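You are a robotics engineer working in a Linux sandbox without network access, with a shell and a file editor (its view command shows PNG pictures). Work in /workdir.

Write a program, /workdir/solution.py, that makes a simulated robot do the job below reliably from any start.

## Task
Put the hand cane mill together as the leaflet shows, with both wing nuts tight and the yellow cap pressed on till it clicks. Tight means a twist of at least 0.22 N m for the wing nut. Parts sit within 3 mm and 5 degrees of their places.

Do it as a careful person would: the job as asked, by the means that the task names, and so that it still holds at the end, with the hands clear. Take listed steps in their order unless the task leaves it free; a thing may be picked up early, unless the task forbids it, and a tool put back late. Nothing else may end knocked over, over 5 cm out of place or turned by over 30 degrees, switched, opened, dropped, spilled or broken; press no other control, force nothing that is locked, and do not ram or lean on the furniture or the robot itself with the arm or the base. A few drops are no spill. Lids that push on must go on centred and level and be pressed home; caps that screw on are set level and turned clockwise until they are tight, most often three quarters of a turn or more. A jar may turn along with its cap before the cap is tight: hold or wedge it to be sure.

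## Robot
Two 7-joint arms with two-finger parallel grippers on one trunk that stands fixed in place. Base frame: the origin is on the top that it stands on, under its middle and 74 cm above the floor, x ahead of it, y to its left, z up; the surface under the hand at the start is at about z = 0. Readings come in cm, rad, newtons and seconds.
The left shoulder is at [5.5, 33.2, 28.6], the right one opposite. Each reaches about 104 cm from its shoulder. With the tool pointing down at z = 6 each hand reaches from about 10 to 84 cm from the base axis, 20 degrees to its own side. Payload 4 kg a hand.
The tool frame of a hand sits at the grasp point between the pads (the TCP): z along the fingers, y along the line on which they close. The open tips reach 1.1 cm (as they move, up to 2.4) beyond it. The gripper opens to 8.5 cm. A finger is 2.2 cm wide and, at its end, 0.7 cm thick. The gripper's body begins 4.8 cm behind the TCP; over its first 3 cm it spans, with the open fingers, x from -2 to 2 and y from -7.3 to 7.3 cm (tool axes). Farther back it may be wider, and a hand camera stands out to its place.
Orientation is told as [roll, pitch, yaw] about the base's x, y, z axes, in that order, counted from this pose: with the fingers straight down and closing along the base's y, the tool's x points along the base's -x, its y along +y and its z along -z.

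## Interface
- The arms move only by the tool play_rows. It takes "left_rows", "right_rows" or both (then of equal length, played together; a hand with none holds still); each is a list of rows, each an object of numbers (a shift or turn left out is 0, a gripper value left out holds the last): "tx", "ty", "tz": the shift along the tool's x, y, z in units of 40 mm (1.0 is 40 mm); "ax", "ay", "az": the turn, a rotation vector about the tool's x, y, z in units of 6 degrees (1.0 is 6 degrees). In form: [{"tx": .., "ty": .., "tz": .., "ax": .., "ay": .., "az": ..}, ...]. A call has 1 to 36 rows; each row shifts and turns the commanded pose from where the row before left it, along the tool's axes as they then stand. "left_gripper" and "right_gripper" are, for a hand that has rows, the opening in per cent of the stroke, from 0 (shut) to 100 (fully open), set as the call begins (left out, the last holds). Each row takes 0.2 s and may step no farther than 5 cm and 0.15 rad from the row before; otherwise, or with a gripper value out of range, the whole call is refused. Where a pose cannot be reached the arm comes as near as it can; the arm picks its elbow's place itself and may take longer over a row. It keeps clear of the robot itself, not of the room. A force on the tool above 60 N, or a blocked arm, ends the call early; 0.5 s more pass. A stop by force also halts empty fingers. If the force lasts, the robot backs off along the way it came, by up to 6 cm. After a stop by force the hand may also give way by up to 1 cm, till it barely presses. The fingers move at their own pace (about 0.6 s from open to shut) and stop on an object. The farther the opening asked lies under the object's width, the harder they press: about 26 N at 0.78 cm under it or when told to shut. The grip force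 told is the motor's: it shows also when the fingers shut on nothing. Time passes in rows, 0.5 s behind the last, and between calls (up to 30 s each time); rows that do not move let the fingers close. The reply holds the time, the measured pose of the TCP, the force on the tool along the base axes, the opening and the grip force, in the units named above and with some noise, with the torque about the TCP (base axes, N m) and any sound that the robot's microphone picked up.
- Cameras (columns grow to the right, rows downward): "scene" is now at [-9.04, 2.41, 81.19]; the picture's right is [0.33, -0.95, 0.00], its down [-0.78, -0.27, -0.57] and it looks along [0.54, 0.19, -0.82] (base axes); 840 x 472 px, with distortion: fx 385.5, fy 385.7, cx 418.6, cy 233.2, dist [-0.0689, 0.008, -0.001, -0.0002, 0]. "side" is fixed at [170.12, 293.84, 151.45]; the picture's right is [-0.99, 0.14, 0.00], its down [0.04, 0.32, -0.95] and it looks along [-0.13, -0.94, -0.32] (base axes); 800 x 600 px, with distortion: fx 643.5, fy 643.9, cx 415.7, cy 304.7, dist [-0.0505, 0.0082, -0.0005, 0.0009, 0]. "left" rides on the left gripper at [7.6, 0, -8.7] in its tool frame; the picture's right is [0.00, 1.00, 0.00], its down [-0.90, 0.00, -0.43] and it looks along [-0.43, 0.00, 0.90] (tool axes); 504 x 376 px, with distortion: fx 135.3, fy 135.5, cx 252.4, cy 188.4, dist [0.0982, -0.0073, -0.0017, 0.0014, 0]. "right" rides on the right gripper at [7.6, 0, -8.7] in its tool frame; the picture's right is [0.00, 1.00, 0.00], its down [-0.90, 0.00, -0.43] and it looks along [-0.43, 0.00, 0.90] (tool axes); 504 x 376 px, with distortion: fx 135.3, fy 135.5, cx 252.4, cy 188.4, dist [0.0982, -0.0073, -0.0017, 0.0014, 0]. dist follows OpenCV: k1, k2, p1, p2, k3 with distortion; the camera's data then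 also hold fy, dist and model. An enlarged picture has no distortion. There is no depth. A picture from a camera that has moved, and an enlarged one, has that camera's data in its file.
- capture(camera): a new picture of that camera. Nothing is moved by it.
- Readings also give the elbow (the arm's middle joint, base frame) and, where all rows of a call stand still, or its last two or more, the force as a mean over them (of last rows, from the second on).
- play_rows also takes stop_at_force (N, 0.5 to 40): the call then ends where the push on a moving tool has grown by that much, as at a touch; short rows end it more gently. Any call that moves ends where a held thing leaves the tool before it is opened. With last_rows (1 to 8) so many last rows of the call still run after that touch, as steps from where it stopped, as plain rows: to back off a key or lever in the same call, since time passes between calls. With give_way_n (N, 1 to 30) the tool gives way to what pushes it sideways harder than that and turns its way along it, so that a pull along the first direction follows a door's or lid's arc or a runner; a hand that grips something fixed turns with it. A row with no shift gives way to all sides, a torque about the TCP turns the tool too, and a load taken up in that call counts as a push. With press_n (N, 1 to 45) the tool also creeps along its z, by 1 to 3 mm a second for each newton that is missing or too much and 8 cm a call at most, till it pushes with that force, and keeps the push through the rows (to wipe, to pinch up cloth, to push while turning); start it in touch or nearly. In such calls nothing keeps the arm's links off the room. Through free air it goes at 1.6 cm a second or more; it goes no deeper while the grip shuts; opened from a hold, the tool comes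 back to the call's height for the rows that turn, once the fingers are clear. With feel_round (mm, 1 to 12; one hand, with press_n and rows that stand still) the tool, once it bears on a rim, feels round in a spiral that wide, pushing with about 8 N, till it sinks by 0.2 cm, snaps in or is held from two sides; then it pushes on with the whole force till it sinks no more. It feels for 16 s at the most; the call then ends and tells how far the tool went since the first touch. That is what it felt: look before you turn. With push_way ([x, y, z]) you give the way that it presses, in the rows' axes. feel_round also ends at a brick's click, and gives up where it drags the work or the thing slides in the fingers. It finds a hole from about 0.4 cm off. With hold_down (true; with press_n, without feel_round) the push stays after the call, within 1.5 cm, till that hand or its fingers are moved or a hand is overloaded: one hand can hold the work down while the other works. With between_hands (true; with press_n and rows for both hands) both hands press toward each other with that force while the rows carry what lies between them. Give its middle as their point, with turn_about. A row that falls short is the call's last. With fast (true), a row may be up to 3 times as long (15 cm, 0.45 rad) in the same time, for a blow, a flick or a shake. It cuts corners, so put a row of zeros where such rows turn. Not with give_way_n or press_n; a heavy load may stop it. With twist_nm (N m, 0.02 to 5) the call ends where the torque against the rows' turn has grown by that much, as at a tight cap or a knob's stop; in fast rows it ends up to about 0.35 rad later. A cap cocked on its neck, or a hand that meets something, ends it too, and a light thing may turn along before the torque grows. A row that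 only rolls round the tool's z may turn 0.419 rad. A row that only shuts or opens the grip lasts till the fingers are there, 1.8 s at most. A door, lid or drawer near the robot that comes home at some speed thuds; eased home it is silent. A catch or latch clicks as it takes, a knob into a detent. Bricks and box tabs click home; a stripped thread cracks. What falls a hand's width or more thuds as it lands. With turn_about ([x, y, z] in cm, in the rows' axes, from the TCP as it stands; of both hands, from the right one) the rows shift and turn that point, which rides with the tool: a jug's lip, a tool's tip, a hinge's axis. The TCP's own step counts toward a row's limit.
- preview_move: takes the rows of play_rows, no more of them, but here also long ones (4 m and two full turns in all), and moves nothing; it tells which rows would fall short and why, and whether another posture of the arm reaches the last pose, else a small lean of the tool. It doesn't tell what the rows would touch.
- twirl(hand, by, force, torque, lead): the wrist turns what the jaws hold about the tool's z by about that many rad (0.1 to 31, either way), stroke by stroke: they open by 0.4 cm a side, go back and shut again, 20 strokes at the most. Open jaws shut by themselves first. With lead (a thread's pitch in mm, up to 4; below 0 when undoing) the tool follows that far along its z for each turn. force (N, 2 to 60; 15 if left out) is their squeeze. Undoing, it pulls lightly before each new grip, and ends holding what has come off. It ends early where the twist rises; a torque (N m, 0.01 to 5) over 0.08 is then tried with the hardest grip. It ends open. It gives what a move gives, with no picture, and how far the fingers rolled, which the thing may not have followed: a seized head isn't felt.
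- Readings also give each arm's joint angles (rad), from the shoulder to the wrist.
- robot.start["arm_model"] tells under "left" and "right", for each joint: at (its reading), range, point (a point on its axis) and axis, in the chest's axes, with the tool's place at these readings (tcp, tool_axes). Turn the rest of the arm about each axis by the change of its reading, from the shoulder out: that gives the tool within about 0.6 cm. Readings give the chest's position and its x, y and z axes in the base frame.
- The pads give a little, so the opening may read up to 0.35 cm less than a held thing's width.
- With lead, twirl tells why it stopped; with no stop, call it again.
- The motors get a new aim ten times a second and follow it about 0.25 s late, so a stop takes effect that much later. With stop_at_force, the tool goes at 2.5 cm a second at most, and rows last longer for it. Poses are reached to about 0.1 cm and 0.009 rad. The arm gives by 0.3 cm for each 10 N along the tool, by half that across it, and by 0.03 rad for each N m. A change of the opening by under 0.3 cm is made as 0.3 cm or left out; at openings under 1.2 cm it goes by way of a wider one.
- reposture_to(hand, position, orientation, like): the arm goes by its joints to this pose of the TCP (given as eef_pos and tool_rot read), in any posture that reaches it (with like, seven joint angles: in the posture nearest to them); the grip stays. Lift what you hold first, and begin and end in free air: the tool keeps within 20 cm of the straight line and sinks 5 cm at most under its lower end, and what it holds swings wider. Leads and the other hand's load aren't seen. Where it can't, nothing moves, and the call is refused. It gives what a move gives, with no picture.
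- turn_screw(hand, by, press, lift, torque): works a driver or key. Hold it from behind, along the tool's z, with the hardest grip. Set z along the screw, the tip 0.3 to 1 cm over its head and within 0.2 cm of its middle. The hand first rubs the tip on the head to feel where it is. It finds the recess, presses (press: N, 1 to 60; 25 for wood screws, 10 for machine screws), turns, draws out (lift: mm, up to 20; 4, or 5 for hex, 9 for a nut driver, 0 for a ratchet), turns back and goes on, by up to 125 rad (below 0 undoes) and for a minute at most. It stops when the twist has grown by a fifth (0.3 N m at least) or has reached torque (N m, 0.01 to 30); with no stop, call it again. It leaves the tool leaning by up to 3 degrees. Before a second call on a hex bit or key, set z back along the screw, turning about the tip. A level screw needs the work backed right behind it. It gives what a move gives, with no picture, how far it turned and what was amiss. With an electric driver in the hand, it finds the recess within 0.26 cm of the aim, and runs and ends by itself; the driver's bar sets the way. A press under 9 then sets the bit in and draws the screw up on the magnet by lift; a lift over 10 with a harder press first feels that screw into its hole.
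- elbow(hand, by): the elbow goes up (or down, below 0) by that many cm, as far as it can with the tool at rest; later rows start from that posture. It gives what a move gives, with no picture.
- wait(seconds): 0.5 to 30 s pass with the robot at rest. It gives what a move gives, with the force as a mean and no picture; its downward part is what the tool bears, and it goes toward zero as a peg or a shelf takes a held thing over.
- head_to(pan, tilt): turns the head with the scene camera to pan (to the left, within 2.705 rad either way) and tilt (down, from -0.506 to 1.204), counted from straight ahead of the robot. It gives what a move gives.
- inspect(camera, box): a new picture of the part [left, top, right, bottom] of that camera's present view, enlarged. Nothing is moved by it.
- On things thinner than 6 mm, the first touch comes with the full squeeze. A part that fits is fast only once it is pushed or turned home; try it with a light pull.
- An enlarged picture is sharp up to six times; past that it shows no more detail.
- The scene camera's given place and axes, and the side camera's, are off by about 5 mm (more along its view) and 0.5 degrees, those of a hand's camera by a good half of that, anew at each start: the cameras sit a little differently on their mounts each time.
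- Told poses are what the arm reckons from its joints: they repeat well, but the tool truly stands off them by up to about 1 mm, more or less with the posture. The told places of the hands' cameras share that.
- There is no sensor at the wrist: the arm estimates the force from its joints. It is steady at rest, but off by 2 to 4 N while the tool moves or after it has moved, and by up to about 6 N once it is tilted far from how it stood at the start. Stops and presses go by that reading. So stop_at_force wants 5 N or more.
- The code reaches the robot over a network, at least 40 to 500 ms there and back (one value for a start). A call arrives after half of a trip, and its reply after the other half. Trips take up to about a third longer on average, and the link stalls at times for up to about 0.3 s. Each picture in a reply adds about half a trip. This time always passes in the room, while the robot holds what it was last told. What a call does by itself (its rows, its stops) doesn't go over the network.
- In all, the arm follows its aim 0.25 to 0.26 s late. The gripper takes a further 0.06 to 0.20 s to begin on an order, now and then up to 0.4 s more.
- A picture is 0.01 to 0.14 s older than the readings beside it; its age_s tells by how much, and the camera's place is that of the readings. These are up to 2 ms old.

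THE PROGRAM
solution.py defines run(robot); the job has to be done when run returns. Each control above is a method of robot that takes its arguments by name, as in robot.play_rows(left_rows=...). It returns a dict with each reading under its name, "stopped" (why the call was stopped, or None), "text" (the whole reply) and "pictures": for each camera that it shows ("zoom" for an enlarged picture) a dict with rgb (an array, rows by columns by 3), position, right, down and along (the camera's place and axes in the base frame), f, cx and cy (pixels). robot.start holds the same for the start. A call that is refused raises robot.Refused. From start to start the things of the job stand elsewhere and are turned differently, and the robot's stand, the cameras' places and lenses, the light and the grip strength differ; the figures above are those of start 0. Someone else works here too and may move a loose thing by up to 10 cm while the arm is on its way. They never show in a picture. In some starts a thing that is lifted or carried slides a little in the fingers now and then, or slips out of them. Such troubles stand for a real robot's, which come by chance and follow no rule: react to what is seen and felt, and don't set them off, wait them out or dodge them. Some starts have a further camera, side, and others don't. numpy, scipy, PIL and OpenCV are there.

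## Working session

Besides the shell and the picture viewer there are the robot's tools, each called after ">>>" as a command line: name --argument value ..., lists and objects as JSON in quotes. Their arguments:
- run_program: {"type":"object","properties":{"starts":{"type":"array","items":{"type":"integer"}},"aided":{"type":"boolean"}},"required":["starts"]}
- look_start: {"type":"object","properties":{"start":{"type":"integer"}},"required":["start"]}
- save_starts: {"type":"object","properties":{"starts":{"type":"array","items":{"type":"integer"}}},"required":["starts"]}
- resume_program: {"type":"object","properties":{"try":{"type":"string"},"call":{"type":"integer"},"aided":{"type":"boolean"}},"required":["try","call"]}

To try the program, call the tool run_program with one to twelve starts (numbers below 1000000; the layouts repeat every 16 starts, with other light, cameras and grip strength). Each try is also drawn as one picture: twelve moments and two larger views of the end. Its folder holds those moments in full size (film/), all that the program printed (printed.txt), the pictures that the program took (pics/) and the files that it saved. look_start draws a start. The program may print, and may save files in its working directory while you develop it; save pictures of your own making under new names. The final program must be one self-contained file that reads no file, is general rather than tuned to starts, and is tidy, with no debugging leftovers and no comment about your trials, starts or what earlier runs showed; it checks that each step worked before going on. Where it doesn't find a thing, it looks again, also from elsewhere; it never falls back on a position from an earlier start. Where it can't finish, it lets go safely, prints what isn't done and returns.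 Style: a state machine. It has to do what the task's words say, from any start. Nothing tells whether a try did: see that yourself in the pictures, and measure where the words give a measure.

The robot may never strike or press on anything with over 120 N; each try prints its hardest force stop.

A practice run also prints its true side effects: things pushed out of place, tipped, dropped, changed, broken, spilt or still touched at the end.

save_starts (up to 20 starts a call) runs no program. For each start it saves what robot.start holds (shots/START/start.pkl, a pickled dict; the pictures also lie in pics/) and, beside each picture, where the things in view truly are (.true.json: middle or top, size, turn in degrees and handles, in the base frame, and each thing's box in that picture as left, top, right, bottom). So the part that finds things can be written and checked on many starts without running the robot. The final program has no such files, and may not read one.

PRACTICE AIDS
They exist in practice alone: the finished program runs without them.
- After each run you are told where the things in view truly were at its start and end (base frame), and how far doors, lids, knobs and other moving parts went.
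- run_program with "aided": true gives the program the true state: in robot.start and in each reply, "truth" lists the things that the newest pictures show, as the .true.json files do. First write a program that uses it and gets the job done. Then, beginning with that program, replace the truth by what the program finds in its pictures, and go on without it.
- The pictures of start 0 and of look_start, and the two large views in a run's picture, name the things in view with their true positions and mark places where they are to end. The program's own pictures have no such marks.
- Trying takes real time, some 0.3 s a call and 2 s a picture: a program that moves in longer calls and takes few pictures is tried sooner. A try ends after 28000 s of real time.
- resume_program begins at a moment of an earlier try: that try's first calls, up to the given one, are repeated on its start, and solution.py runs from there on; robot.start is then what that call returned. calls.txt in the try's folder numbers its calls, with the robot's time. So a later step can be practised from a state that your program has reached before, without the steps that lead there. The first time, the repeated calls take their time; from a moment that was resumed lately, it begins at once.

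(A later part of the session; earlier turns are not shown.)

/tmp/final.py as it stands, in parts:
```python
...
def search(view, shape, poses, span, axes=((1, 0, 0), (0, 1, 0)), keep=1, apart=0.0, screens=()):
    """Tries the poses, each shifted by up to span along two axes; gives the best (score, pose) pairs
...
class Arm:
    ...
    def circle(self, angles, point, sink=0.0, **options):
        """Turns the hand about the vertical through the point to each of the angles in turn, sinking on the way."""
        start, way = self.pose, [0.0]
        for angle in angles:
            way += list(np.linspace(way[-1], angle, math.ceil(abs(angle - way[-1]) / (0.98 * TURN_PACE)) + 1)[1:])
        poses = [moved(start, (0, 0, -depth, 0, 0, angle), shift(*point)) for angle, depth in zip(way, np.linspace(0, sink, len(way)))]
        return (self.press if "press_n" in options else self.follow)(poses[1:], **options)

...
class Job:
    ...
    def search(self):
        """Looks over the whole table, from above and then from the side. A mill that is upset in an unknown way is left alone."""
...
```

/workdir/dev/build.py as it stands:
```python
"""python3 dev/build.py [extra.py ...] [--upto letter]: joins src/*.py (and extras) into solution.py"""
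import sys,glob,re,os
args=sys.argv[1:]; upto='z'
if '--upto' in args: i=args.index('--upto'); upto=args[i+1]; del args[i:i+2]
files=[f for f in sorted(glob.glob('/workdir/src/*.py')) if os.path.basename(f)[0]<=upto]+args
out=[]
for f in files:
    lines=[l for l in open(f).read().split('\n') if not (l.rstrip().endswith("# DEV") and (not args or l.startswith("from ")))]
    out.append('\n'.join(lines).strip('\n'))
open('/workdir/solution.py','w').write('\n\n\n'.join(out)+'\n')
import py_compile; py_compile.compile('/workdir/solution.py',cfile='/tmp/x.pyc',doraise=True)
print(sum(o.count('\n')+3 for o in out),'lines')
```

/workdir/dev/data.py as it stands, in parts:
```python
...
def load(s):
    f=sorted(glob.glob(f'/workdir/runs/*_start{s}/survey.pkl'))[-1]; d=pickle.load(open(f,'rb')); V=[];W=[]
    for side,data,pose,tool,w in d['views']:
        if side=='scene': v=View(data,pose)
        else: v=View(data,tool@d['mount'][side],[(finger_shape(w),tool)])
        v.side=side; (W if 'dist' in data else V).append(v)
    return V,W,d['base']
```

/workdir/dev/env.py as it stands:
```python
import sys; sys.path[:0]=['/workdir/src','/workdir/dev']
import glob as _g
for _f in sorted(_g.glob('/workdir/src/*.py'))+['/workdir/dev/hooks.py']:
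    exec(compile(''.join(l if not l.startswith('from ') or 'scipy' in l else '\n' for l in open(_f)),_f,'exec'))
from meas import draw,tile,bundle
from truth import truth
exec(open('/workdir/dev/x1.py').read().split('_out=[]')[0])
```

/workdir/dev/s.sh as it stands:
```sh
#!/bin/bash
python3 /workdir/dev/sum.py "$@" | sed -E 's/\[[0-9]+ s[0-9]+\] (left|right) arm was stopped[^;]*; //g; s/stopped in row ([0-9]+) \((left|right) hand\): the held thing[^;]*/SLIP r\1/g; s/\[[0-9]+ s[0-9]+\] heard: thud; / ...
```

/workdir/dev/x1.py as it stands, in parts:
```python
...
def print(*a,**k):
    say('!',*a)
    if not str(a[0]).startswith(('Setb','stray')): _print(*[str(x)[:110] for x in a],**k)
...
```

View /tmp/m118.png

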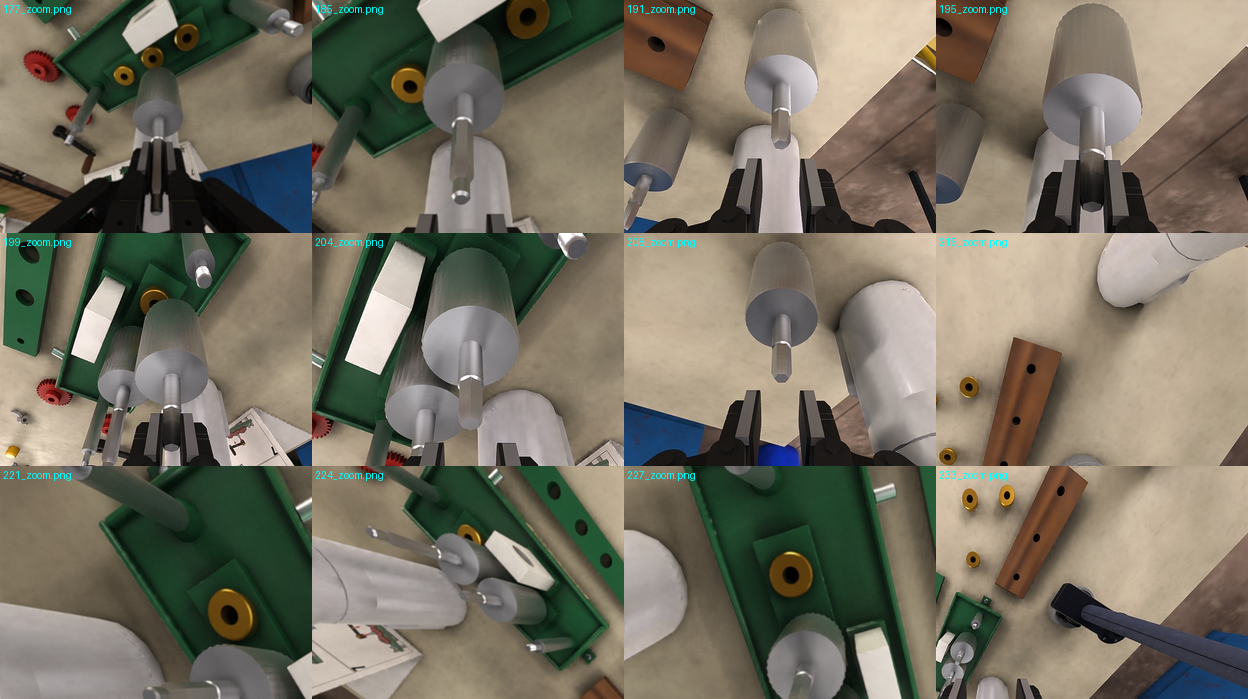

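View /tmp/m117.png

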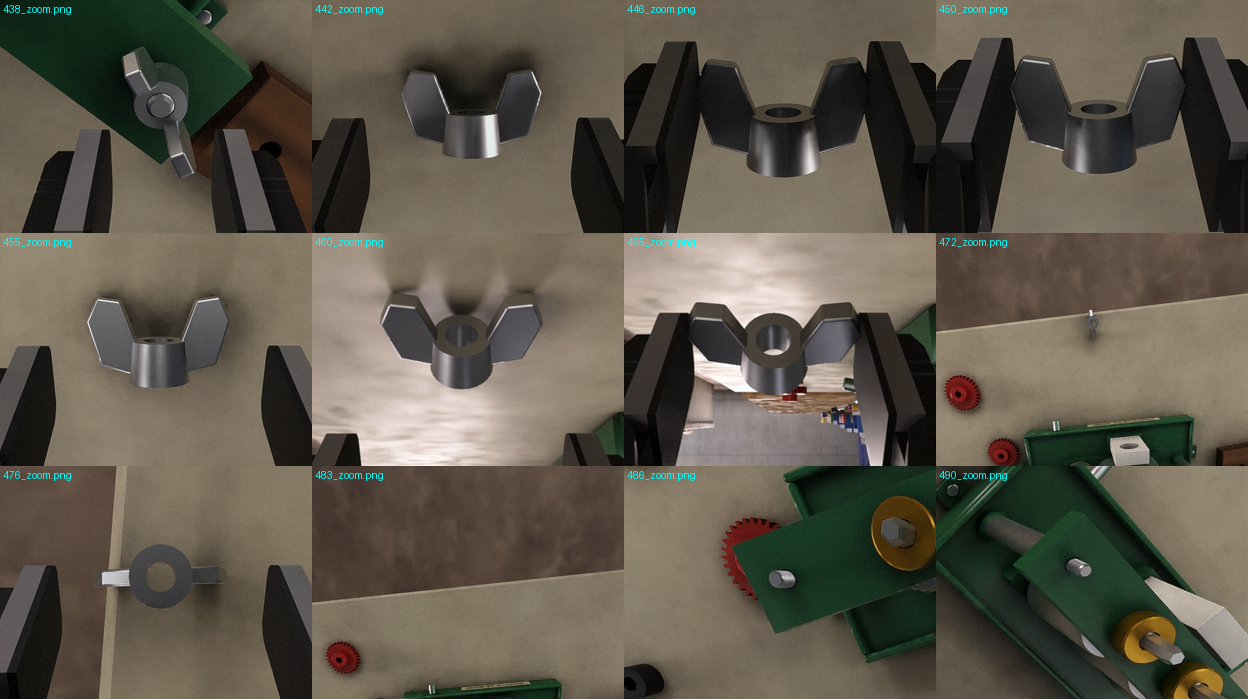

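```bash
cd /workdir; ls runs | sed 's/_start.*//' | uniq -c | tr '\n' ';'; echo; cat dev/sum.py | head -40; f=runs/$(ls runs | grep ^05 | head -1); ls -d runs/*/log.txt | wc -l; grep -l "no .* is to be seen" runs/*/printed.txt runs/*/log.txt | sed 's/runs.//; s/\/.*//' | sort -u | tr '\n' ' '
```

```text
      1 002;      1 003;      1 004;      1 005;      1 006;      1 007;      1 008;      2 009;      7 010;      1 011;      1 012;      1 013;      1 014;      1 015;      1 016;      1 017;      1 018;      1 019;      1 020;      1 021;      1 022;      1 023;      1 024;      1 025;      1 026;      1 027;      1 028;      1 029;      4 030;      1 031;      7 032;      6 033;      6 034;      1 035;      1 036;      1 037;      4 038;      6 039;      1 040;      1 041;      6 042;      8 043;      1 044;      8 045;      1 046;      1 047;      1 048;      1 049;      8 050;      1 051;      8 052;      8 053;      8 054;     12 055;      1 056;      2 057;     10 058;      6 059;      1 060;      1 061;      1 062;      8 063;      8 064;      1 065;      1 066;      1 067;      1 068;      8 069;
# sum.py run-number(s): one paragraph for each try: setbacks, retries and odd sits
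import sys,glob,re
for n in sys.argv[1:]:
  for d in sorted(glob.glob(f'/workdir/runs/{n}*'),key=lambda d:int(d.split('start')[-1])):
    L=open(d+'/log.txt').read().splitlines(); out=[]; seat=None; last=''; clock=''
    for l in L:
        w=l.split()
        if not w: continue
        if w[0].isdigit(): last=w[0]
        add=lambda t: out.append(f'[{last} s{seat}] '+t)
        if len(w)>1 and w[1]=='CHOOSE': seat=w[2]; clock=w[-1]
        elif w[0]=='!' and w[1]!='strayed': add(' '.join(w[1:]).replace('Setback: ','').replace('the ','')[:60])
        elif len(w)>1 and w[1]=='feel': add('feel>'+re.search(r'\[(.*)\]',l).group(1).split()[2])
        elif len(w)>1 and w[1]=='twisted': add('twisted')
        elif len(w)>3 and w[1]=='*' and not('snap' in l and seat=='17'): add(' '.join(w[3:])[:50])
        elif len(w)>2 and w[1]=='sits':
            v=[float(x) for x in re.search(r'\[(.*)\]',l).group(1).split()]
            if float(w[2])<0.5 or (max(map(abs,v[:3]))>0.3 and seat not in('11','12')): add('sits '+' '.join(w[2:6]))
        elif 'Error' in l: out.append(l[:100])
    print(d.split('/')[-1],f'calls {last} t{clock}:','; '.join(out)[:1300])
104
045_start38 064_start108 069_start117 069_start118 
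```

```bash
cd /workdir; for d in runs/05[8-9]_* runs/06[0-9]_*; do n=$(grep -c "left the tool\|not in the fingers" $d/printed.txt); echo -n "$(basename $d):$n "; done; echo; grep -h "Setback" runs/05[8-9]_*/printed.txt runs/06[0-9]_*/printed.txt | sed -E 's/[0-9]+/N/g' | cut -c1-110 | sort | uniq -c | sort -rn
```

```text
058_start88:3 058_start89:0 058_start90:0 058_start91:2 058_start92:2 058_start93:0 058_start94:1 058_start95:0 058_start96:1 058_start97:0 059_start82:0 059_start83:0 059_start84:3 059_start85:0 059_start86:0 059_start87:5 060_start82:0 061_start82:0 062_start82:0 063_start100:0 063_start101:1 063_start102:0 063_start103:1 063_start104:3 063_start105:0 063_start98:2 063_start99:0 064_start106:1 064_start107:3 064_start108:4 064_start109:3 064_start110:2 064_start111:0 064_start112:0 064_start129:0 065_start108:0 066_start108:0 067_start108:0 068_start108:0 069_start114:3 069_start115:0 069_start116:1 069_start117:3 069_start118:1 069_start119:0 069_start120:0 069_start121:0 
     30 Setback: the left arm did not get there
     21 Setback: the right arm was stopped in row N (right hand): the force on the tool changed by as much as was aske
     19 Setback: the left arm was stopped in row N (left hand): the held thing left the tool; the commanded pose is no
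     10 Setback: the right arm was stopped in row N (right hand): the held thing left the tool; the commanded pose is 
      8 Setback: the wing nut has turned in the fingers
      6 Setback: the bush is not where it was
      5 Setback: the wing nut lies another way
      5 Setback: the short roller is not in the fingers
      4 Setback: the wing nut is not in the fingers
      4 Setback: the bush is not in the fingers
      4 Setback: no wing nut is to be seen
      4 Setback: no short roller is to be seen
      4 Setback: no bush is to be seen
      2 Setback: the wing nut is not where it was
      2 Setback: the right arm was stopped in row N (right hand): the force on the tool passed its limit at N N (the r
      2 Setback: the right arm was stopped in row N (right hand): the arm was blocked (hand on something outside); the
      2 Setback: the plate is not where it was
      2 Setback: the gear lies another way
      2 Setback: the gear is not in the fingers
      1 Setback: the wing nut does not lift freely
      1 Setback: the short roller does not lift freely
      1 Setback: the plate lies another way
      1 Setback: the plate is not in the fingers
      1 Setback: the plate does not lift freely
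      1 Setback: the long roller lies another way
      1 Setback: the left arm was stopped in row N (left hand): the force on the tool changed by as much as was asked;
      1 Setback: the left arm was stopped in row N (left hand): the arm was blocked (hand on something outside); the c
      1 Setback: the gear is not where it was
      1 Setback: the crank lies another way
      1 Setback: the cap lies another way
      1 Setback: the cane guide lies another way
      1 Setback: the cane guide is not where it was
      1 Setback: the cane guide cannot be taken as it seems to lie
      1 Setback: the bush has turned in the fingers
      1 Setback: the bush does not go in
      1 Setback: no long roller is to be seen
```

```bash
cd /workdir; grep -l "roller is not in the fingers\|roller does not lift" runs/*/printed.txt runs/*/log.txt | tr '\n' ' '; echo; for f in $(grep -l "roller is not in the fingers\|roller does not lift" runs/*/log.txt); do echo == $f; grep -B5 -A9 "roller is not in the fingers\|roller does not lift" $f | grep -v " review \| sits " | cut -c1-190; done | head -120
```

```text
runs/059_start84/printed.txt runs/059_start87/printed.txt runs/063_start98/printed.txt runs/069_start114/printed.txt runs/069_start118/printed.txt runs/034_start10/log.txt runs/039_start17/log.txt runs/045_start38/log.txt runs/045_start39/log.txt runs/050_start43/log.txt runs/053_start60/log.txt 
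== runs/034_start10/log.txt
156 CHOOSE 6 short roller 0.00 ('short roller', '[46.1 -8.9 7.7]', 'left', False, 0, 0, None) 331.70
158 sight 0.76 [-.00 -.03 -.00 .00 .00 -.00]
158 longness short roller -69.73
159 down [.02 .01 .04 -.22 .49 -.04]
161 * 342.2 stopped in row 4 (left hand): the held thing left the tool; the commanded pose is now the measured one
! Setback: the short roller is not in the fingers
163 seek 0.00 [46.2 -8.9 .00] []
163 CHOOSE 6 short roller 0.00 ('short roller', '[46.1 -8.6 7.7]', 'left', False, 0, 0, None) 348.40
165 sight 0.74 [-.04 -.00 .00 .00 .00 -.00]
165 longness short roller -74.41
166 down [-.02 .00 .02 .47 .43 .27]
169 check 0.77 [-.04 -.01 .01 -.57 .18 1.0] 1.12 -4.80
171 check 0.73 [.02 -.00 .00 -.34 -.37 .66] 1.12 -5.30
171 aim 0.74 [-.06 -.01 .03 -.00 .00 .68]
173 line 2 [-.00 .03 .07 .69 -.28 -.58]
== runs/039_start17/log.txt
170 CHOOSE 5 short roller 0.29 ('short roller', '[16.9 18.7 7.7]', 'right', False, 20, 0, None) 365.50
175 sight 0.73 [.10 .03 .00 -.00 -.00 .00]
175 longness short roller -102.88
176 down [-.03 .01 .00 -.25 .13 .46]
178 * 388.0 stopped in row 4 (right hand): the held thing left the tool; the commanded pose is now the measured one
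! Setback: the short roller is not in the fingers
181 seek 0.00 [17.0 18.7 .00] []
181 CHOOSE 5 short roller 0.29 ('short roller', '[17.0 18.6 7.7]', 'right', False, 20, 0, None) 393.40
184 sight 0.86 [-.07 .09 .00 .00 .00 .00]
184 longness short roller -31.95
185 down [.02 -.02 -.03 .10 .17 .50]
188 check 0.90 [.04 .01 -.06 -.32 -.33 -1.0] 1.00 -5.00
191 * 416.7 stopped in row 6 (right hand): the force on the tool passed its limit at 60 N (the readings are from after the stop); the commanded pose is now the measured one
! Setback: the right arm was stopped in row 6 (right hand): the force on the tool passed its limit at 60 N (the readings are from after the stop); the commanded pose is now the measured one
194 check 0.91 [.12 .02 .06 .23 -9.8 1.1] 1.00 -5.70
== runs/045_start38/log.txt
161 CHOOSE 6 short roller 3.28 ('short roller', '[5.9 -20.0 7.7]', 'left', False, 20, 0, None) 418.90
164 sight 0.83 [-.12 .05 .00 .00 .00 .00]
164 longness short roller -54.54
165 down [.05 -.02 -.07 .56 -.03 -.17]
167 * 434.9 stopped in row 4 (left hand): the held thing left the tool; the commanded pose is now the measured one
! Setback: the short roller is not in the fingers
170 seek 0.00 [5.8 -19.9 .00] []
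170 CHOOSE 6 short roller 3.59 ('short roller', '[5.9 -19.6 7.7]', 'left', False, 20, 0, None) 441.20
172 elbow 6.6 [15.2  15.19 65.59] [ 1.12  0.5  -0.38  1.49 -0.16  1.05  1.23]
174 sight 0.65 [-.01 -.03 .00 -.00 -.00 -.00]
174 longness short roller -102.17
175 down [.02 .04 .05 .09 -.53 -.49]
178 check 0.69 [.02 .05 -.01 -.03 -.17 1.4] 1.17 -4.80
181 check 0.76 [-.06 -.00 .02 -.69 6.2 1.3] 1.17 -4.40
181 aim 0.75 [-.03 -.07 -.06 .00 -.00 .29]
== runs/045_start39/log.txt
168 CHOOSE 6 short roller 0.25 ('short roller', '[35.4 -20.4 7.7]', 'left', False, 20, 0, None) 387.80
173 sight 0.83 [-.02 .03 -.00 -.00 .00 .00]
173 longness short roller -39.13
174 down [.04 .02 .04 -.10 .17 -.20]
176 * 411.2 stopped in row 3 (left hand): the held thing left the tool; the commanded pose is now the measured one
! Setback: the short roller is not in the fingers
181 seek 0.00 [35.5 -20.4 .00] []
181 CHOOSE 6 short roller 0.25 ('short roller', '[35.4 -20.3 7.7]', 'left', False, 20, 0, None) 424.10
186 sight 0.88 [.02 -.01 -.00 -.00 .00 -.00]
186 longness short roller -36.11
187 down [-.07 -.07 .00 -.49 -.19 .45]
190 check 0.90 [-.01 -.07 .04 -.52 -.67 -.04] 1.17 -4.50
193 check 0.88 [.05 -.00 .00 .26 -3.1 -.69] 1.17 -4.00
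193 aim 0.83 [-.06 -.04 -.10 .00 .00 .09]
196 line 3 [-.01 -.04 -.02 -.14 -.25 .33]
== runs/050_start43/log.txt
216 CHOOSE 6 short roller 6.72 ('short roller', '[25.2 -18.4 2.6]', 'left', False, 35, 1, 0) 514.40
218 elbow 6.3 [28.41  5.2  50.8 ] [ 0.91  1.02 -0.3   0.68 -0.21  1.87  2.26]
220 sight 0.72 [.11 -.10 .00 .00 .00 1.1]
220 longness short roller 0.00
221 down [-.00 -.03 -.04 .03 .11 .28]
! Setback: the short roller is not in the fingers
226 seek 0.00 [17.9 -16.8 .00] []
226 CHOOSE 6 short roller 9.69 ('short roller', '[25.4 -18.4 2.6]', 'left', False, 35, 1, 0) 546.20
229 sight 0.72 [.13 -.11 .00 -.00 .00 -.57]
229 longness short roller 0.00
230 down [-.08 -.03 -.02 -.27 -.44 .43]
233 check 0.80 [.01 -.05 .01 -.11 -1.4 .29] 5.07 -5.00
236 check 0.72 [.02 -.01 .03 .08 .80 -.51] 5.07 -1.80
236 aim 0.91 [-.07 .01 -.09 -.00 -.00 -.25]
238 line 2 [.02 .03 .03 -.41 .08 .70]
== runs/053_start60/log.txt
146 CHOOSE 5 short roller 0.00 ('short roller', '[41.6 -9.1 7.7]', 'left', False, 0, 0, None) 364.90
149 sight 0.77 [.02 .01 .00 .00 -.00 -.00]
149 longness short roller -67.32
150 down [.09 .03 -.07 -.20 .40 .30]
152 * 380.8 stopped in row 4 (left hand): the held thing left the tool; the commanded pose is now the measured one
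! Setback: the short roller is not in the fingers
155 seek 0.00 [41.6 -9.2 .00] []
155 CHOOSE 5 short roller 0.00 ('short roller', '[41.5 -8.9 7.7]', 'left', False, 0, 0, None) 387.30
158 sight 0.78 [.02 -.01 .00 .00 -.00 -.00]
158 longness short roller -70.81
159 down [.03 -.00 -.05 -.02 -.36 -.36]
162 check 0.84 [.04 -.00 .00 .38 -.24 -.79] 1.00 -4.80
165 check 0.85 [.06 -.03 .77 -.52 -4.8 -2.0] 1.00 -4.40
165 aim 0.86 [-.01 .02 .00 -.00 .00 .02]
167 line 2 [.00 .02 .04 .47 -.04 -.26]
```

```bash
cd /workdir; grep -h -B3 " check " runs/05[2-7]*/log.txt | grep -c check; python3 - <<'E'
import glob,re,collections
# weight reading at the first check after a roller pick; slips by kind and phase
cnt=collections.Counter(); picks=collections.Counter()
for f in glob.glob('/workdir/runs/0[4-6]*/log.txt'):
    L=open(f).read().splitlines(); kind=None; checked=False
    for l in L:
        if ' CHOOSE ' in l:
            m=re.search(r"\('([a-z ]+)'",l); kind=m and m.group(1); checked=False
        if ' down ' in l: picks[kind]+=1
        if ' check ' in l: checked=True
        if l.startswith('! ') and ('left the tool' in l or 'not in the fingers' in l): cnt[kind,'carry' if checked else 'lift']+=1
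for k in picks: print(k,picks[k],cnt[k,'lift'],cnt[k,'carry'])
E
```

```text
1562
bush 397 7 8
cane guide 61 0 3
long roller 62 0 2
short roller 177 4 7
plate 83 0 3
wing nut 343 16 27
gear 172 4 6
crank 67 0 6
cap 68 0 3
```

```bash
cd /workdir; cat src/c_shapes.py; grep -h " check " runs/0[4-5]*/log.txt | python3 -c "
import sys,re,numpy as np
V=np.array([[float(x) for x in re.search(r'\[(.*)\]',l).group(1).split()] for l in sys.stdin])
z=V[:,2]; print(len(z), np.sort(z[np.abs(z)>0.25]))"
```

```text
from b_vision import *  # DEV


# ----------------------------------------------------------------------------------------------
# The shapes of the mill's parts and of the hand. A part's origin is under its middle or its bore.
# ----------------------------------------------------------------------------------------------
PITCH = 5.5  # from one roller to the next
POST = 12.5  # from the middle roller to a post
BOSS_TOP, POST_TOP, STUD_TOP = 4.6, 14.2, 17.0
POCKET = (-2.75, -4.5)
POCKET_FLOOR = 3.2
NECK, FLANGE = 1.3, 1.2  # the heights of a bush's two steps
STUB, SHORT_HEX, LONG_HEX = 2.0, 15.4, 17.8  # where a roller's body begins and its hexagon ends
PLATE_THICKNESS = 1.4
RACK_TOP, RACK_HOLES = 2.7, (-8.5, 0.0, 8.5)
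GEAR_HEIGHT, HUB_HEIGHT = 2.4, 2.15
LEAFLET_TOP = ((15, 21, 26.5), (15, -21, 26.5))


def rectangle(x, y, z, middle=(0.0, 0.0)):
    return [(middle[0] + a * x, middle[1] + b * y, z) for a, b in ((1, 1), (1, -1), (-1, -1), (-1, 1))]


def stud_shape(length):
    return Shape().lathe([(0.4, 0.02), (0.4, length - 0.1), (0.3, length)])


def base_shape():
    """x runs along the rollers toward the spout's end, y away from the guide's pocket."""
    shape = Shape().box((-14.9, 14.9), (-7.06, 5.36), (0, 3.7), False).box((-8.5, 8.5), (-2.2, 2.2), (0, BOSS_TOP), False)
    shape.box((-5.73, 0.23), (-6.08, -2.92), (0, BOSS_TOP), False)
    shape.box((-17.8, 17.8), (-2.2, 0.5), (0, 1.2), False).box((9.2, 10.8), (-9.3, -7), (0, 2.6), False)  # lugs and spout
    shape.outline(rectangle(8.5, 2.2, BOSS_TOP), UP).outline(rectangle(14.9, 6.21, 3.8, (0, -0.85)), UP)
    shape.outline(rectangle(2.55, 1.15, BOSS_TOP, POCKET), UP).outline(rectangle(2.975, 1.575, BOSS_TOP, POCKET), UP)
    for x in (-PITCH, 0, PITCH):
        shape.outline(ring(1.03, BOSS_TOP, x=x), UP)
    for x in (-POST, POST):
        shape.lathe([(0.9, 4.0), (0.9, POST_TOP)], x=x)
        shape.add(stud_shape(STUD_TOP - POST_TOP), shift(x, 0, POST_TOP))
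    return shape


def bush_shape():
    shape = Shape().lathe([(0.9, 0), (1.0, 0.1), (1.0, NECK - 0.01)]).lathe([(1.6, NECK), (1.6, 2.4), (1.5, 2.5)])
    return shape.outline(ring(0.63, 2.5), UP).outline(ring(0.63, 0), -UP)


def roller_shape(long):
    """With its hexagon taken as round, since the way that it is turned is seldom known."""
    top = LONG_HEX if long else SHORT_HEX
    shape = Shape().lathe([(0.5, 0), (0.6, 0.1), (0.6, STUB - 0.01)])
    shape.lathe([(2.5, STUB), (2.58, 2.15), (2.58, 9.85), (2.5, 10.0)], 32)
    shape.lathe([(0.6, 10.01), (0.6, 12.9)]).lathe([(0.55, 12.91), (0.55, top - 0.4), (0.385, top)])
    return shape.lathe([(0.4, top + 0.01), (0.4, 18.68), (0.28, 18.8)]) if long else shape


def plate_shape():
    shape = Shape().box((-14.5, 14.5), (-2.2, 2.2), (0, PLATE_THICKNESS))
    for x, radius in ((-POST, 0.44), (-PITCH, 1.03), (0, 1.03), (PITCH, 1.03), (POST, 0.44)):
        shape.outline(ring(radius, PLATE_THICKNESS, x=x), UP).outline(ring(radius, 0, x=x), -UP)
    return shape


def nut_shape():
    shape = Shape().lathe([(0.88, 0), (0.8, 1.24)])
    wing = ((0.84, 0.3), (1.7, 0.54), (2.06, 1.83), (1.81, 2.5), (1.15, 2.45), (0.7, 1.35))
    for side in (-1, 1):
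        shape.hull([(side * x, y, z) for x, z in wing for y in (-0.2, 0.2)])
    return shape.outline(ring(0.43, 0), -UP).outline(ring(0.43, 1.24), UP)


def gear_shape():
    shape = Shape().lathe([(2.54, 0), (2.54, 1.2)], 30, False).lathe([(1.3, 1.21), (1.3, 2.3), (1.2, GEAR_HEIGHT)])
    tooth = ((2.54, -0.068), (2.92, -0.031), (2.92, 0.031), (2.54, 0.068))
    teeth = np.array([(radius * math.cos(angle + off), radius * math.sin(angle + off), 0)
                      for angle in (np.arange(30) + 0.5) * PI / 15 for radius, off in tooth])
    shape.outline(teeth + 1.2 * UP, UP).outline(teeth, -UP)
    return shape.outline(ring(0.6, GEAR_HEIGHT, 6), UP).outline(ring(0.6, 0, 6), -UP)


def crank_shape():
    shape = Shape().lathe([(1.3, 0), (1.3, HUB_HEIGHT)]).box((1.0, 12.2), (-0.85, 0.85), (1.3, 2.0))
    shape.lathe([(0.77, 2.01), (1.15, 3.4), (1.15, 7.0), (0.8, 7.8)], x=11.0).lathe([(0.8, 0), (0.8, 1.29)], 6, False, x=11.0)
    return shape.outline(ring(0.6, HUB_HEIGHT, 6), UP).outline(ring(0.6, 0, 6), -UP)


def cap_shape():
    return Shape().lathe([(1.25, 0), (1.25, 1.9), (0.95, 2.2)]).outline(ring(0.42, 0), -UP)


def guide_shape():
    shape = Shape().box((-2.5, 2.5), (-1.1, 1.1), (0, 9.0))
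    for side in (-1, 1):
        shape.outline(apply(shift(0, side * 1.1, 6.45) @ turn(x=PI / 2), ring(1.5, 0)), (0, side, 0))
    return shape


def rack_shape():
    shape = Shape().box((-12, 12), (-4, 4), (0, RACK_TOP))
    for x in RACK_HOLES:
        shape.outline(ring(0.73, RACK_TOP, x=x), UP)
    return shape


def leaflet_shape():
    """The sheet on its stand, in strips. It leans back along x."""
    profile = np.linspace((0, 0.5), (15, 26.5), 6)
    shape = Shape()
    for strip in zip(profile, profile[1:]):
        shape.hull([(x + back, y, z) for x, z in strip for y in (-21, 21) for back in (0, 0.2)], False)
    for side in (-1, 1):
        shape.outline([(0, -21, 0.5), (0, 21, 0.5), *LEAFLET_TOP], side * unit((-26, 0, 15)))
    return shape


def tip_reach(width):
    """How far beyond the TCP the finger tips stand at this opening."""
    return math.sqrt(5.715 ** 2 - (width / 2 - 0.55) ** 2) - 3.28


@functools.lru_cache(64)
def finger_shape(width):
    """The fingers in the tool frame."""
    shape, tip, half = Shape(), tip_reach(width), width / 2
    face = [(side * 1.1, tip - 3.75) for side in (-1, 1)]
    face += [(side * 0.55 * (1 + math.cos(angle)), tip - 0.55 * (1 - math.sin(angle)))
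             for side in (-1, 1) for angle in np.linspace(0, PI / 2, 4)]
    for side in (-1, 1):
        for layer in ((0.002, 0.15), (0.152, 0.65)):
            shape.hull([(x, side * (half + y), z) for x, z in face for y in layer])
        shape.box((-1.9, 1.9), (side * (half + 0.1), side * (half + 2.5)), (tip - 6, tip - 4.0), False)
        shape.box((-0.7, 0.7), (side * (half + 0.66), side * (half + 1.3)), (tip - 4, tip - 0.7), False)
    return shape


def palm_shape():
    return Shape().box((-2, 2), (-3.8, 3.8), (-8.8, -4.8))


@functools.lru_cache(64)
def hand_shape(width):
    """The gripper behind its fingers, its camera and the wrist, in the tool frame."""
    tip, half = tip_reach(width), width / 2
    span = 6.5 + 0.1 * width
    links = ((half + 2.5, tip - 4.0), (half + 3.1, tip - 4.8), (span, -4.8), (span, -9.0), (half + 0.1, -9.0), (half + 0.1, tip - 4.0))
    shape = palm_shape().lathe([(3.8, -8.8), (4.7, -17), (4.7, -25), (6.5, -36)], 12)
    for side in (-1, 1):
        shape.hull([(x, side * y, z) for x in (-1.95, 1.95) for y, z in links])
    return shape.box((-5.4, 9.8), (-2, 2), (-12.4, -8.7)).box((0, 7.9), (-4.5, 4.5), (-18, -15))
3129 [-1.6  -1.3  -1.3  -1.3  -1.2  -0.94 -0.8  -0.74 -0.52 -0.5  -0.47 -0.47
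 -0.45 -0.43 -0.4  -0.38 -0.36 -0.36 -0.36 -0.36 -0.35 -0.34 -0.33 -0.32
 -0.32 -0.32 -0.32 -0.3  -0.29 -0.28 -0.27 -0.27 -0.26 -0.26 -0.26 -0.26
 -0.26  0.26  0.26  0.27  0.27  0.27  0.27  0.28  0.28  0.28  0.3   0.3
  0.3   0.3   0.31  0.31  0.34  0.35  0.38  0.38  0.38  0.38  0.39  0.41
  0.41  0.41  0.43  0.43  0.45  0.46  0.47  0.47  0.47  0.48  0.48  0.49
  0.49  0.5   0.51  0.51  0.53  0.54  0.55  0.56  0.58  0.58  0.6   0.6
  0.63  0.64  0.69  0.7   0.7   0.72  0.77  0.78  0.78  0.79  1.1   1.6
  2.2 ]
```

```bash
cd /workdir; dev/s.sh 045 | cut -c1-700 | grep start38; for n in 059_start84 059_start87 063_start98 069_start114; do echo $n; cut -c1-100 runs/$n/printed.txt; done
```

```text
045_start38 calls 941 t2360.00: [120 s3] feel>-.00; [167 s6] SLIP r4; [167 s6] short roller is not in fingers; [204 s7] SLIP r3; [204 s7] plate does not lift freely; [210 s7] plate lies another way; [224 s7] plate could not be reached; [248 s7] plate lies another way; [278 s7] feel>.07; [369 s11] SLIP r5; [479 s12] wing nut has turned in fingers; [676 s17] SLIP r35; [677 s17] heard: thud, thud, thud, thud; [684 s17] sits 0.31 [.11 .00 .32; [687 s17] sits 0.26 [.23 -.44 .47; [690 s17] sits 0.59 [.14 .05 -.74; [763 s17] no cap is to be seen; [771 s17] sits 0.33 [.07 -.05 .08; [774 s17] sits 0.27 [.04 -.15 -.20; [777 s17] sits 0.60 [.13 .06 -.75; [851 s17] no cap is to be seen; [859 s17] sits 0
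059_start84
Setback: the wing nut has turned in the fingers
Setback: the left arm was stopped in row 19 (left hand): the held thing left the tool; the commanded
Setback: the right arm was stopped in row 4 (right hand): the held thing left the tool; the commande
Setback: the short roller does not lift freely
Setback: the right arm was stopped in row 3 (right hand): the held thing left the tool; the commande
Setback: the plate lies another way
Setback: the plate does not lift freely
Setback: the plate is not where it was
The mill is put together.
059_start87
Setback: the short roller is not in the fingers
Setback: the short roller is not in the fingers
Setback: the wing nut is not in the fingers
Setback: the right arm was stopped in row 9 (right hand): the held thing left the tool; the commande
Setback: the left arm was stopped in row 4 (left hand): the held thing left the tool; the commanded 
Setback: the wing nut is not where it was
Setback: the wing nut does not lift freely
Setback: the wing nut is not where it was
The mill is put together.
063_start98
Setback: the short roller is not in the fingers
Setback: the left arm was stopped in row 5 (left hand): the held thing left the tool; the commanded 
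Setback: the wing nut lies another way
The mill is put together.
069_start114
Setback: the right arm was stopped in row 5 (right hand): the held thing left the tool; the commande
Setback: the short roller is not in the fingers
Setback: the left arm was stopped in row 7 (left hand): the held thing left the tool; the commanded 
Setback: the bush is not where it was
The mill is put together.
```

```bash
cd /workdir; python3 - <<'E'
import json,cv2,numpy as np
ims=[]
for n in (208,215,233,236):
    d=json.load(open(f'runs/069_start118/pics/{n}_zoom.json')); im=cv2.imread(f'runs/069_start118/pics/{n}_zoom.png')
    print(n,{k:(np.round(v,2).tolist() if not isinstance(v,str) else v) for k,v in d.items()})
    for z in (0,15.4):
        p=np.array([5.9,-19.9,z])-d['position']; u=d['cx']+d['f']*p@d['right']/(p@d['along']); v=d['cy']+d['f']*p@d['down']/(p@d['along'])
        cv2.circle(im,(int(u),int(v)),5,(255,0,255),1); print(u,v)
    ims.append(im)
cv2.imwrite('/tmp/a.png',np.vstack([np.hstack(ims[:2]),np.hstack(ims[2:])]))
E
ls runs/069_start118/film
```

```text
208 {'position': [15.04, -14.54, 24.63], 'right': [0.5, -0.87, -0.0], 'down': [-0.61, -0.35, 0.72], 'along': [-0.62, -0.35, -0.7], 'f': 407.6, 'cx': 252.1, 'cy': 220.0, 'age_s': 0.04}
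254.66871426601978 51.85606649819087
255.6987068369148 243.11486582263973
215 {'position': [19.33, -14.91, 46.56], 'right': [-0.97, -0.26, 0.0], 'down': [-0.23, 0.87, 0.44], 'along': [-0.12, 0.42, -0.9], 'f': 388.3, 'cx': 117.4, 'cy': 418.4, 'age_s': 0.04}
250.27548763323006 217.05062050503534
317.73103561444043 210.1954947926453
233 {'position': [20.38, 4.84, 46.67], 'right': [-0.89, -0.45, -0.0], 'down': [-0.41, 0.81, 0.43], 'along': [-0.19, 0.38, -0.9], 'f': 262.2, 'cx': 89.3, 'cy': 319.6, 'age_s': 0.04}
267.32865933696087 70.17402671339991
381.5758895754459 -10.773848633893635
236 {'position': [20.08, -17.71, 46.61], 'right': [-0.96, -0.27, -0.01], 'down': [-0.24, 0.87, 0.43], 'along': [-0.11, 0.42, -0.9], 'f': 403.0, 'cx': 119.2, 'cy': 409.2, 'age_s': 0.03}
256.6606222514962 232.18476727301123
321.66611987461584 240.53341291934137
00_0s.png
01_33s.png
02_75s.png
03_136s.png
04_201s.png
05_304s.png
06_425s.png
07_595s.png
08_824s.png
09_970s.png
10_1133s.png
11_1288s.png
```

View /tmp/a.png

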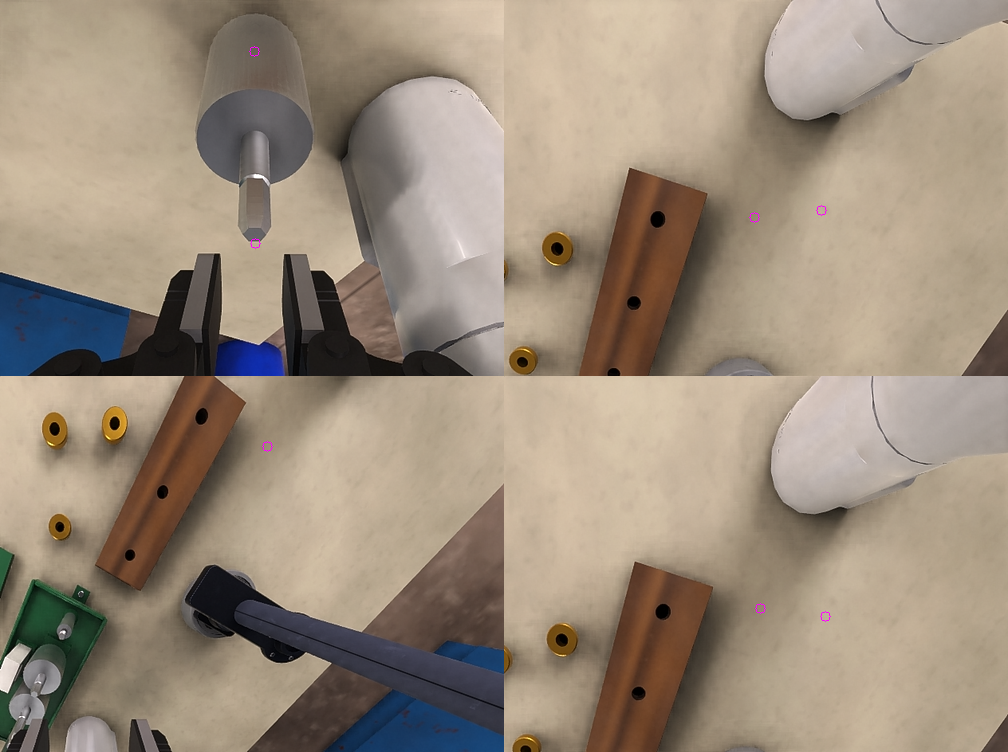

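```bash
cd /workdir; cat > solution.py <<'E'
def run(robot):
    print(robot.start["text"][:700])
    for k in range(5):
        r=robot.capture(camera="left"); print(r["clock"], r["left_grip_width"], r["left_eef_pos"], [l for l in r["text"].splitlines() if l.startswith("heard")])
        r=robot.wait(seconds=0.5); print([l for l in r["text"].splitlines() if l.startswith("heard")])
E
```

```text
(no output)
```

>>> resume_program --try "069_start118" --call 177

```text
start 118: the program crashed; ended at 457 s after 1 calls; force stops 0; side effects: trapiche roller1 on the floor; picture: runs/070_start118/film.png
truly, at the start (base frame, cm): flanged bush middle [26.7, 2.0, 1.3], turned -22.0 degrees; flanged bush middle [10.1, 14.0, 1.3], turned -170.0 degrees; flanged bush middle [31.7, -7.2, 1.3], turned -145.0 degrees; flanged bush middle [31.5, -15.6, 1.3], turned 44.0 degrees; flanged bush middle [40.1, -4.6, 1.3], turned -161.0 degrees; flanged bush middle [25.2, -11.1, 1.3], turned -140.0 degrees; short-shaft roller middle [5.9, -19.9, 7.7], turned -90.0 degrees; gear middle [27.6, 44.9, 1.2], turned -73.0 degrees; long-shaft roller middle [34.4, 3.3, 9.4], turned -119.0 degrees; gear middle [41.1, 52.2, 1.2], turned -157.0 degrees; short-shaft roller middle [22.1, -26.2, 7.7], turned -106.0 degrees; gear middle [16.0, 48.9, 1.2], turned -100.0 degrees; bearing plate middle [33.8, 23.0, 0.7], turned 91.0 degrees; crank middle [9.7, 57.2, 3.9], turned 180.0 degrees; cane guide middle [17.1, 75.9, 4.5], turned 58.0 degrees; wing nut middle [30.6, 79.4, 0.7], turned 5.0 degrees
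truly, at the end (base frame, cm): flanged bush middle [26.7, 2.0, 1.3], turned -22.0 degrees; flanged bush middle [20.0, 25.0, 4.6], turned -155.0 degrees; flanged bush middle [31.7, -7.2, 1.3], turned -145.0 degrees; flanged bush middle [20.0, 19.5, 4.6], turned -1.0 degrees; flanged bush middle [20.0, 30.5, 4.6], turned -157.0 degrees; flanged bush middle [25.2, -11.1, 1.3], turned -140.0 degrees; short-shaft roller middle [-15.6, -15.4, 2.6], turned -37.0 degrees; gear middle [27.6, 44.9, 1.2], turned -73.0 degrees; long-shaft roller middle [20.0, 25.1, 13.2], turned -88.0 degrees; gear middle [41.1, 52.2, 1.2], turned -157.0 degrees; short-shaft roller middle [20.0, 19.5, 11.5], turned 150.0 degrees; gear middle [16.0, 48.9, 1.2], turned -100.0 degrees; bearing plate middle [33.8, 23.0, 0.7], turned 91.0 degrees; crank middle [9.7, 57.2, 3.9], turned 180.0 degrees; cane guide middle [24.5, 22.3, 7.7], turned -90.0 degrees; wing nut middle [30.6, 79.4, 0.7], turned 5.0 degrees
clock: 456.5
left_eef_pos: [6.2, -19.68, 18.34]
left_tool_rot: [0.004, -0.351, -2.62]
left_contact_force: [-2.0, -0.1, -0.3]
left_torque: [0.09, -0.18, -0.12]
left_grip_width: 0.0
left_finger_force: 21.2
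left_joint angles: [1.147, 0.578, -0.354, 1.592, -0.175, 0.871, -1.852]
left_elbow: [15.89, 12.5, 63.9]
right_eef_pos: [26.86, -54.46, 45.94]
right_tool_rot: [-0.002, 0.002, 2.339]
right_contact_force: [-1.4, 1.7, 0.1]
right_torque: [-0.12, -0.02, -0.05]
right_grip_width: 4.0
right_finger_force: 0.0
right_joint angles: [0.086, -0.065, 0.827, 1.414, 0.047, 1.77, -0.052]
right_elbow: [3.81, -33.91, 70.61]
left joints allow a turn about the tool's z of: [1.92, -1.571]
chest position: [-0.01, -0
Traceback (most recent call last):
  File "solution.py", line 4, in run
    r=robot.capture(camera="left"); print(r["clock"], r["left_grip_width"], r["left_eef_pos"], [l for l in r["text"].splitlines() if l.startswith("heard")])
                                          ~^^^^^^^^^
KeyError: 'clock'
```

```bash
cd /workdir; python3 dev/build.py; cmp solution.py dev/final_069.py && echo restored; ls runs/070_start118 runs/070_start118/pics
```

```text
2155 lines
restored
runs/070_start118:
calls.txt
film
film.png
pics
printed.txt
solution.py

runs/070_start118/pics:
214_left.json
214_left.png
```

View /workdir/runs/070_start118/film.png

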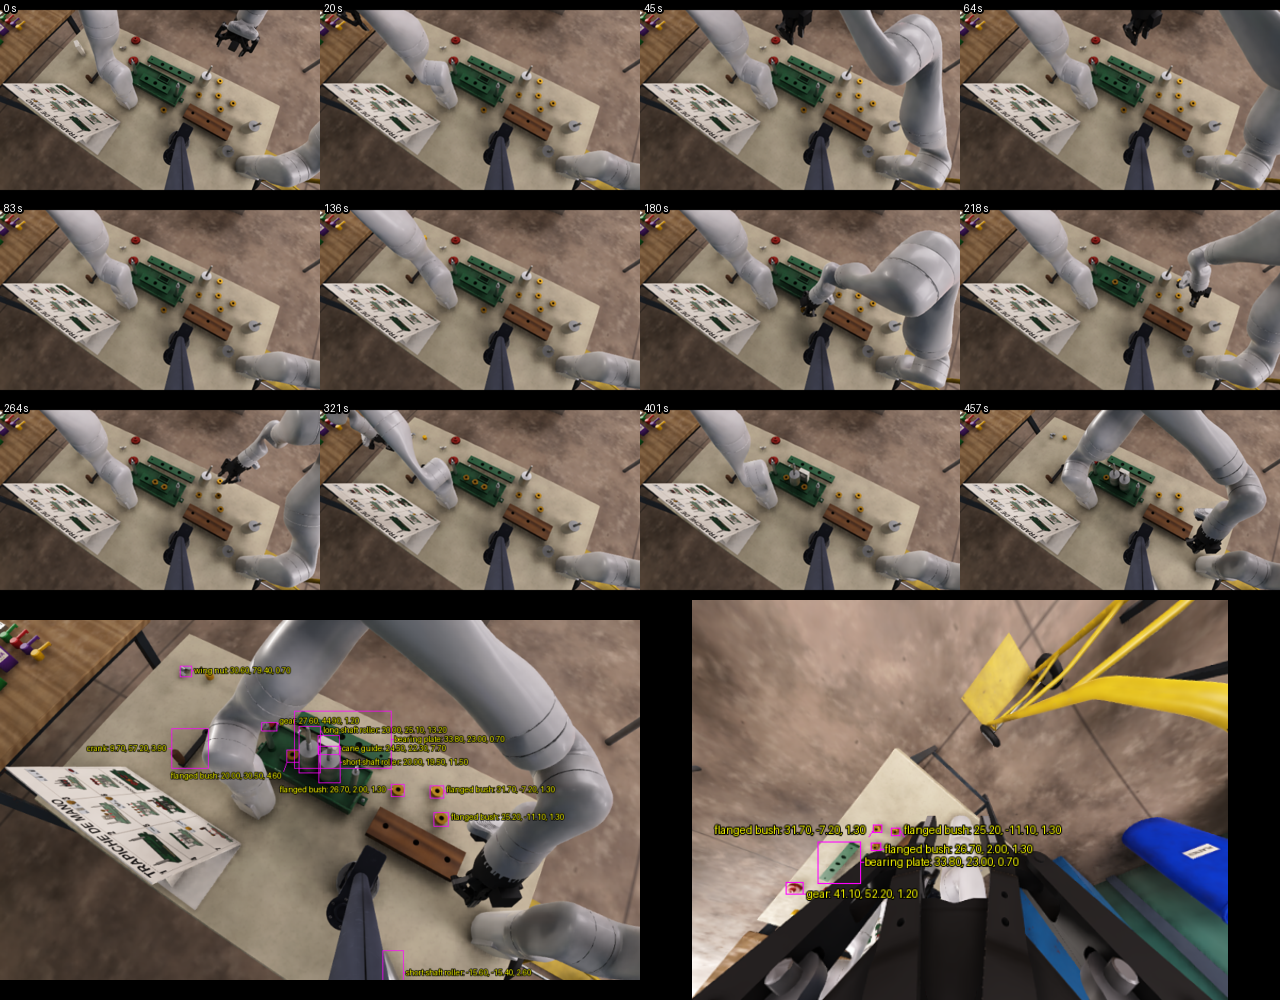

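```bash
cd /workdir; cat > solution.py <<'E'
def run(robot):
    side = "right" if robot.start["right_eef_pos"][2] < 15 else "left"
    def show(r): print(r["clock"], r[side+"_grip_width"], r[side+"_eef_pos"], r[side+"_tool_rot"], r[side+"_contact_force"], [l for l in r["text"].splitlines() if l.startswith(("heard","stopped"))])
    def look(): robot.inspect(camera=side, box=[172,130,332,250])
    show(robot.start); look()
    show(robot.play_rows(**{side+"_rows":[{}], side+"_gripper":0})); look()
    for k in range(3):
        show(robot.play_rows(**{side+"_rows":[{"tz":-0.2}]})); look()
E
cat dev/t_route.py; cat dev/t_plan.py
```

```text
# every planned leg of the layouts, with its routes: prints FAILs, missing ways and close ways
exec(open('/workdir/dev/t_plan.py').read().split("if __name__")[0])
import types
def put(arm,pose):
    R=arm.link.readings; s=arm.side
    R[s+'_eef_pos']=pose[:3,3]; R[s+'_tool_rot']=Rotation.from_matrix((pose@DOWN)[:3,:3]).as_euler('xyz'); R[s+'_joint angles']=[0]*6+[arm.sign*arm.postures(pose)[0][5]]
def way(W,arm,goal,w,load,out,what):
    r=W.route(arm,goal,[w,w],load and types.SimpleNamespace(thing=load,grasp=inverse(load.pose)@arm.pose))
    if r is None: out.append('NOWAY '+what)
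    else:
        g=W.relief(load).gaps(r[1:-1],np.vstack(hand_points(w))).min(1); m=arm.postures(np.array(r))[1].min()
        if g[1]<0.3 or m<-0.02: out.append(f'close {what} {fmt(g)} m{m:.2f}')
    put(arm,goal)
for s in map(int,sys.argv[1:]):
    W=world(s); job=Job.__new__(Job); job.world=W; job.early=0; out=[]; n=0; legs=0; last=None
    park=lambda a:a.over(1.0 if a.sign>0 else -0.8,30,46)
    for a in W.arms: put(a,park(a))
    while len(W.seated)<len(SEATS):
        cost,leg,th=job.best_step(); seat=job.seat; legs+=1
        if not np.isfinite(cost) or legs>45: out.append(seat.kind.name+' FAIL'); break
        if last and last is not leg.arm: way(W,last,park(last),4.0,None,out,'park')
        last=arm=leg.arm; tag=f'{th.kind.name[:4]}{len(W.seated)}'
        way(W,arm,Fitter.clear_above(None,th,th.pose@leg.grasp,leg.hold),leg.hold.opening,None,out,'to '+tag)
        if not leg.dragged:
            th.pose=shift(z=3)@th.pose; put(arm,th.pose@leg.grasp)
            way(W,arm,shift(z=(seat.gates[0]+2 if leg.rest is None else 3))@leg.end@leg.grasp,leg.hold.width,th,out,'with '+tag)
        th.pose=leg.end; put(arm,Fitter.clear_above(None,th,th.pose@leg.grasp,leg.hold))
        if leg.rest is not None: th.rest=leg.rest; continue
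        W.loose.remove(th); W.seated[seat]=th
    print(s,legs,'; '.join(out),flush=True)
exec(open('/workdir/dev/env.py').read())
import glob,time
class FR:
    def __init__(s,n): s.start=pickle.load(open(f'/workdir/shots/{n}/start.pkl','rb'))
def world(s):
    link=Link(FR(s)); W=World([Arm(link,'left'),Arm(link,'right')])
    f=[f for d in sorted(glob.glob('/workdir/runs/*_start*')) if int(d.split('start')[-1])%16==s for f in (glob.glob(d+'/world.pkl') or sorted(glob.glob(d+'/0[345]?_views.pkl'))[:1])]
    if not f: return None
    for t in restore(f[-1])[0]:
        if t.kind in(BASE,RACK,LEAFLET): setattr(W,t.kind.name,t)
        else: W.loose.append(t)
    if s==8:
        for t in W.loose:
            if t.kind is BUSH and t.rest==2: t.rest=0; t.pose=shift(44.22,8.34)
    W.note_top()
    for a in W.arms: a.fence=apply(W.leaflet.pose,LEAFLET_TOP)
    return W
tilt=lambda T:round(math.degrees(math.acos(min(1,-T[2,2]))))
def simulate(W):
    job=Job.__new__(Job); job.world=W; job.early=0; out=[]; n=0; slow=0
    while len(W.seated)<len(SEATS):
        t0=time.time(); cost,leg,th=job.best_step(); seat=job.seat; n+=1; slow=max(slow,time.time()-t0)
        if not np.isfinite(cost) or n>45:
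            out.append(seat.kind.name+' FAIL'); n=0
            th=th or [t for t in W.loose if t.kind is seat.kind][0]
        elif leg.rest is not None or cost>2.5:
            out.append(f"{'*' if th.kind is not seat.kind else ''}{th.kind.name[:4]} {leg.arm.side[0]}{cost:.1f}{'D' if leg.dragged else ''}({tilt(th.pose@leg.grasp)}>{tilt(leg.end@leg.grasp)}{'' if leg.rest is None else 'r%d'%leg.rest})")
        if np.isfinite(cost) and leg.rest is not None and n: th.pose=leg.end; th.rest=leg.rest; continue
        W.loose.remove(th); th.pose=seat.poses(W)[0]; W.seated[seat]=th
    return f'{slow:.0f}s '+'; '.join(out)
if __name__=='__main__':
  for s in map(int,sys.argv[1:]):
    W=world(s)
    if W is not None: print(s,simulate(W),flush=True)
```

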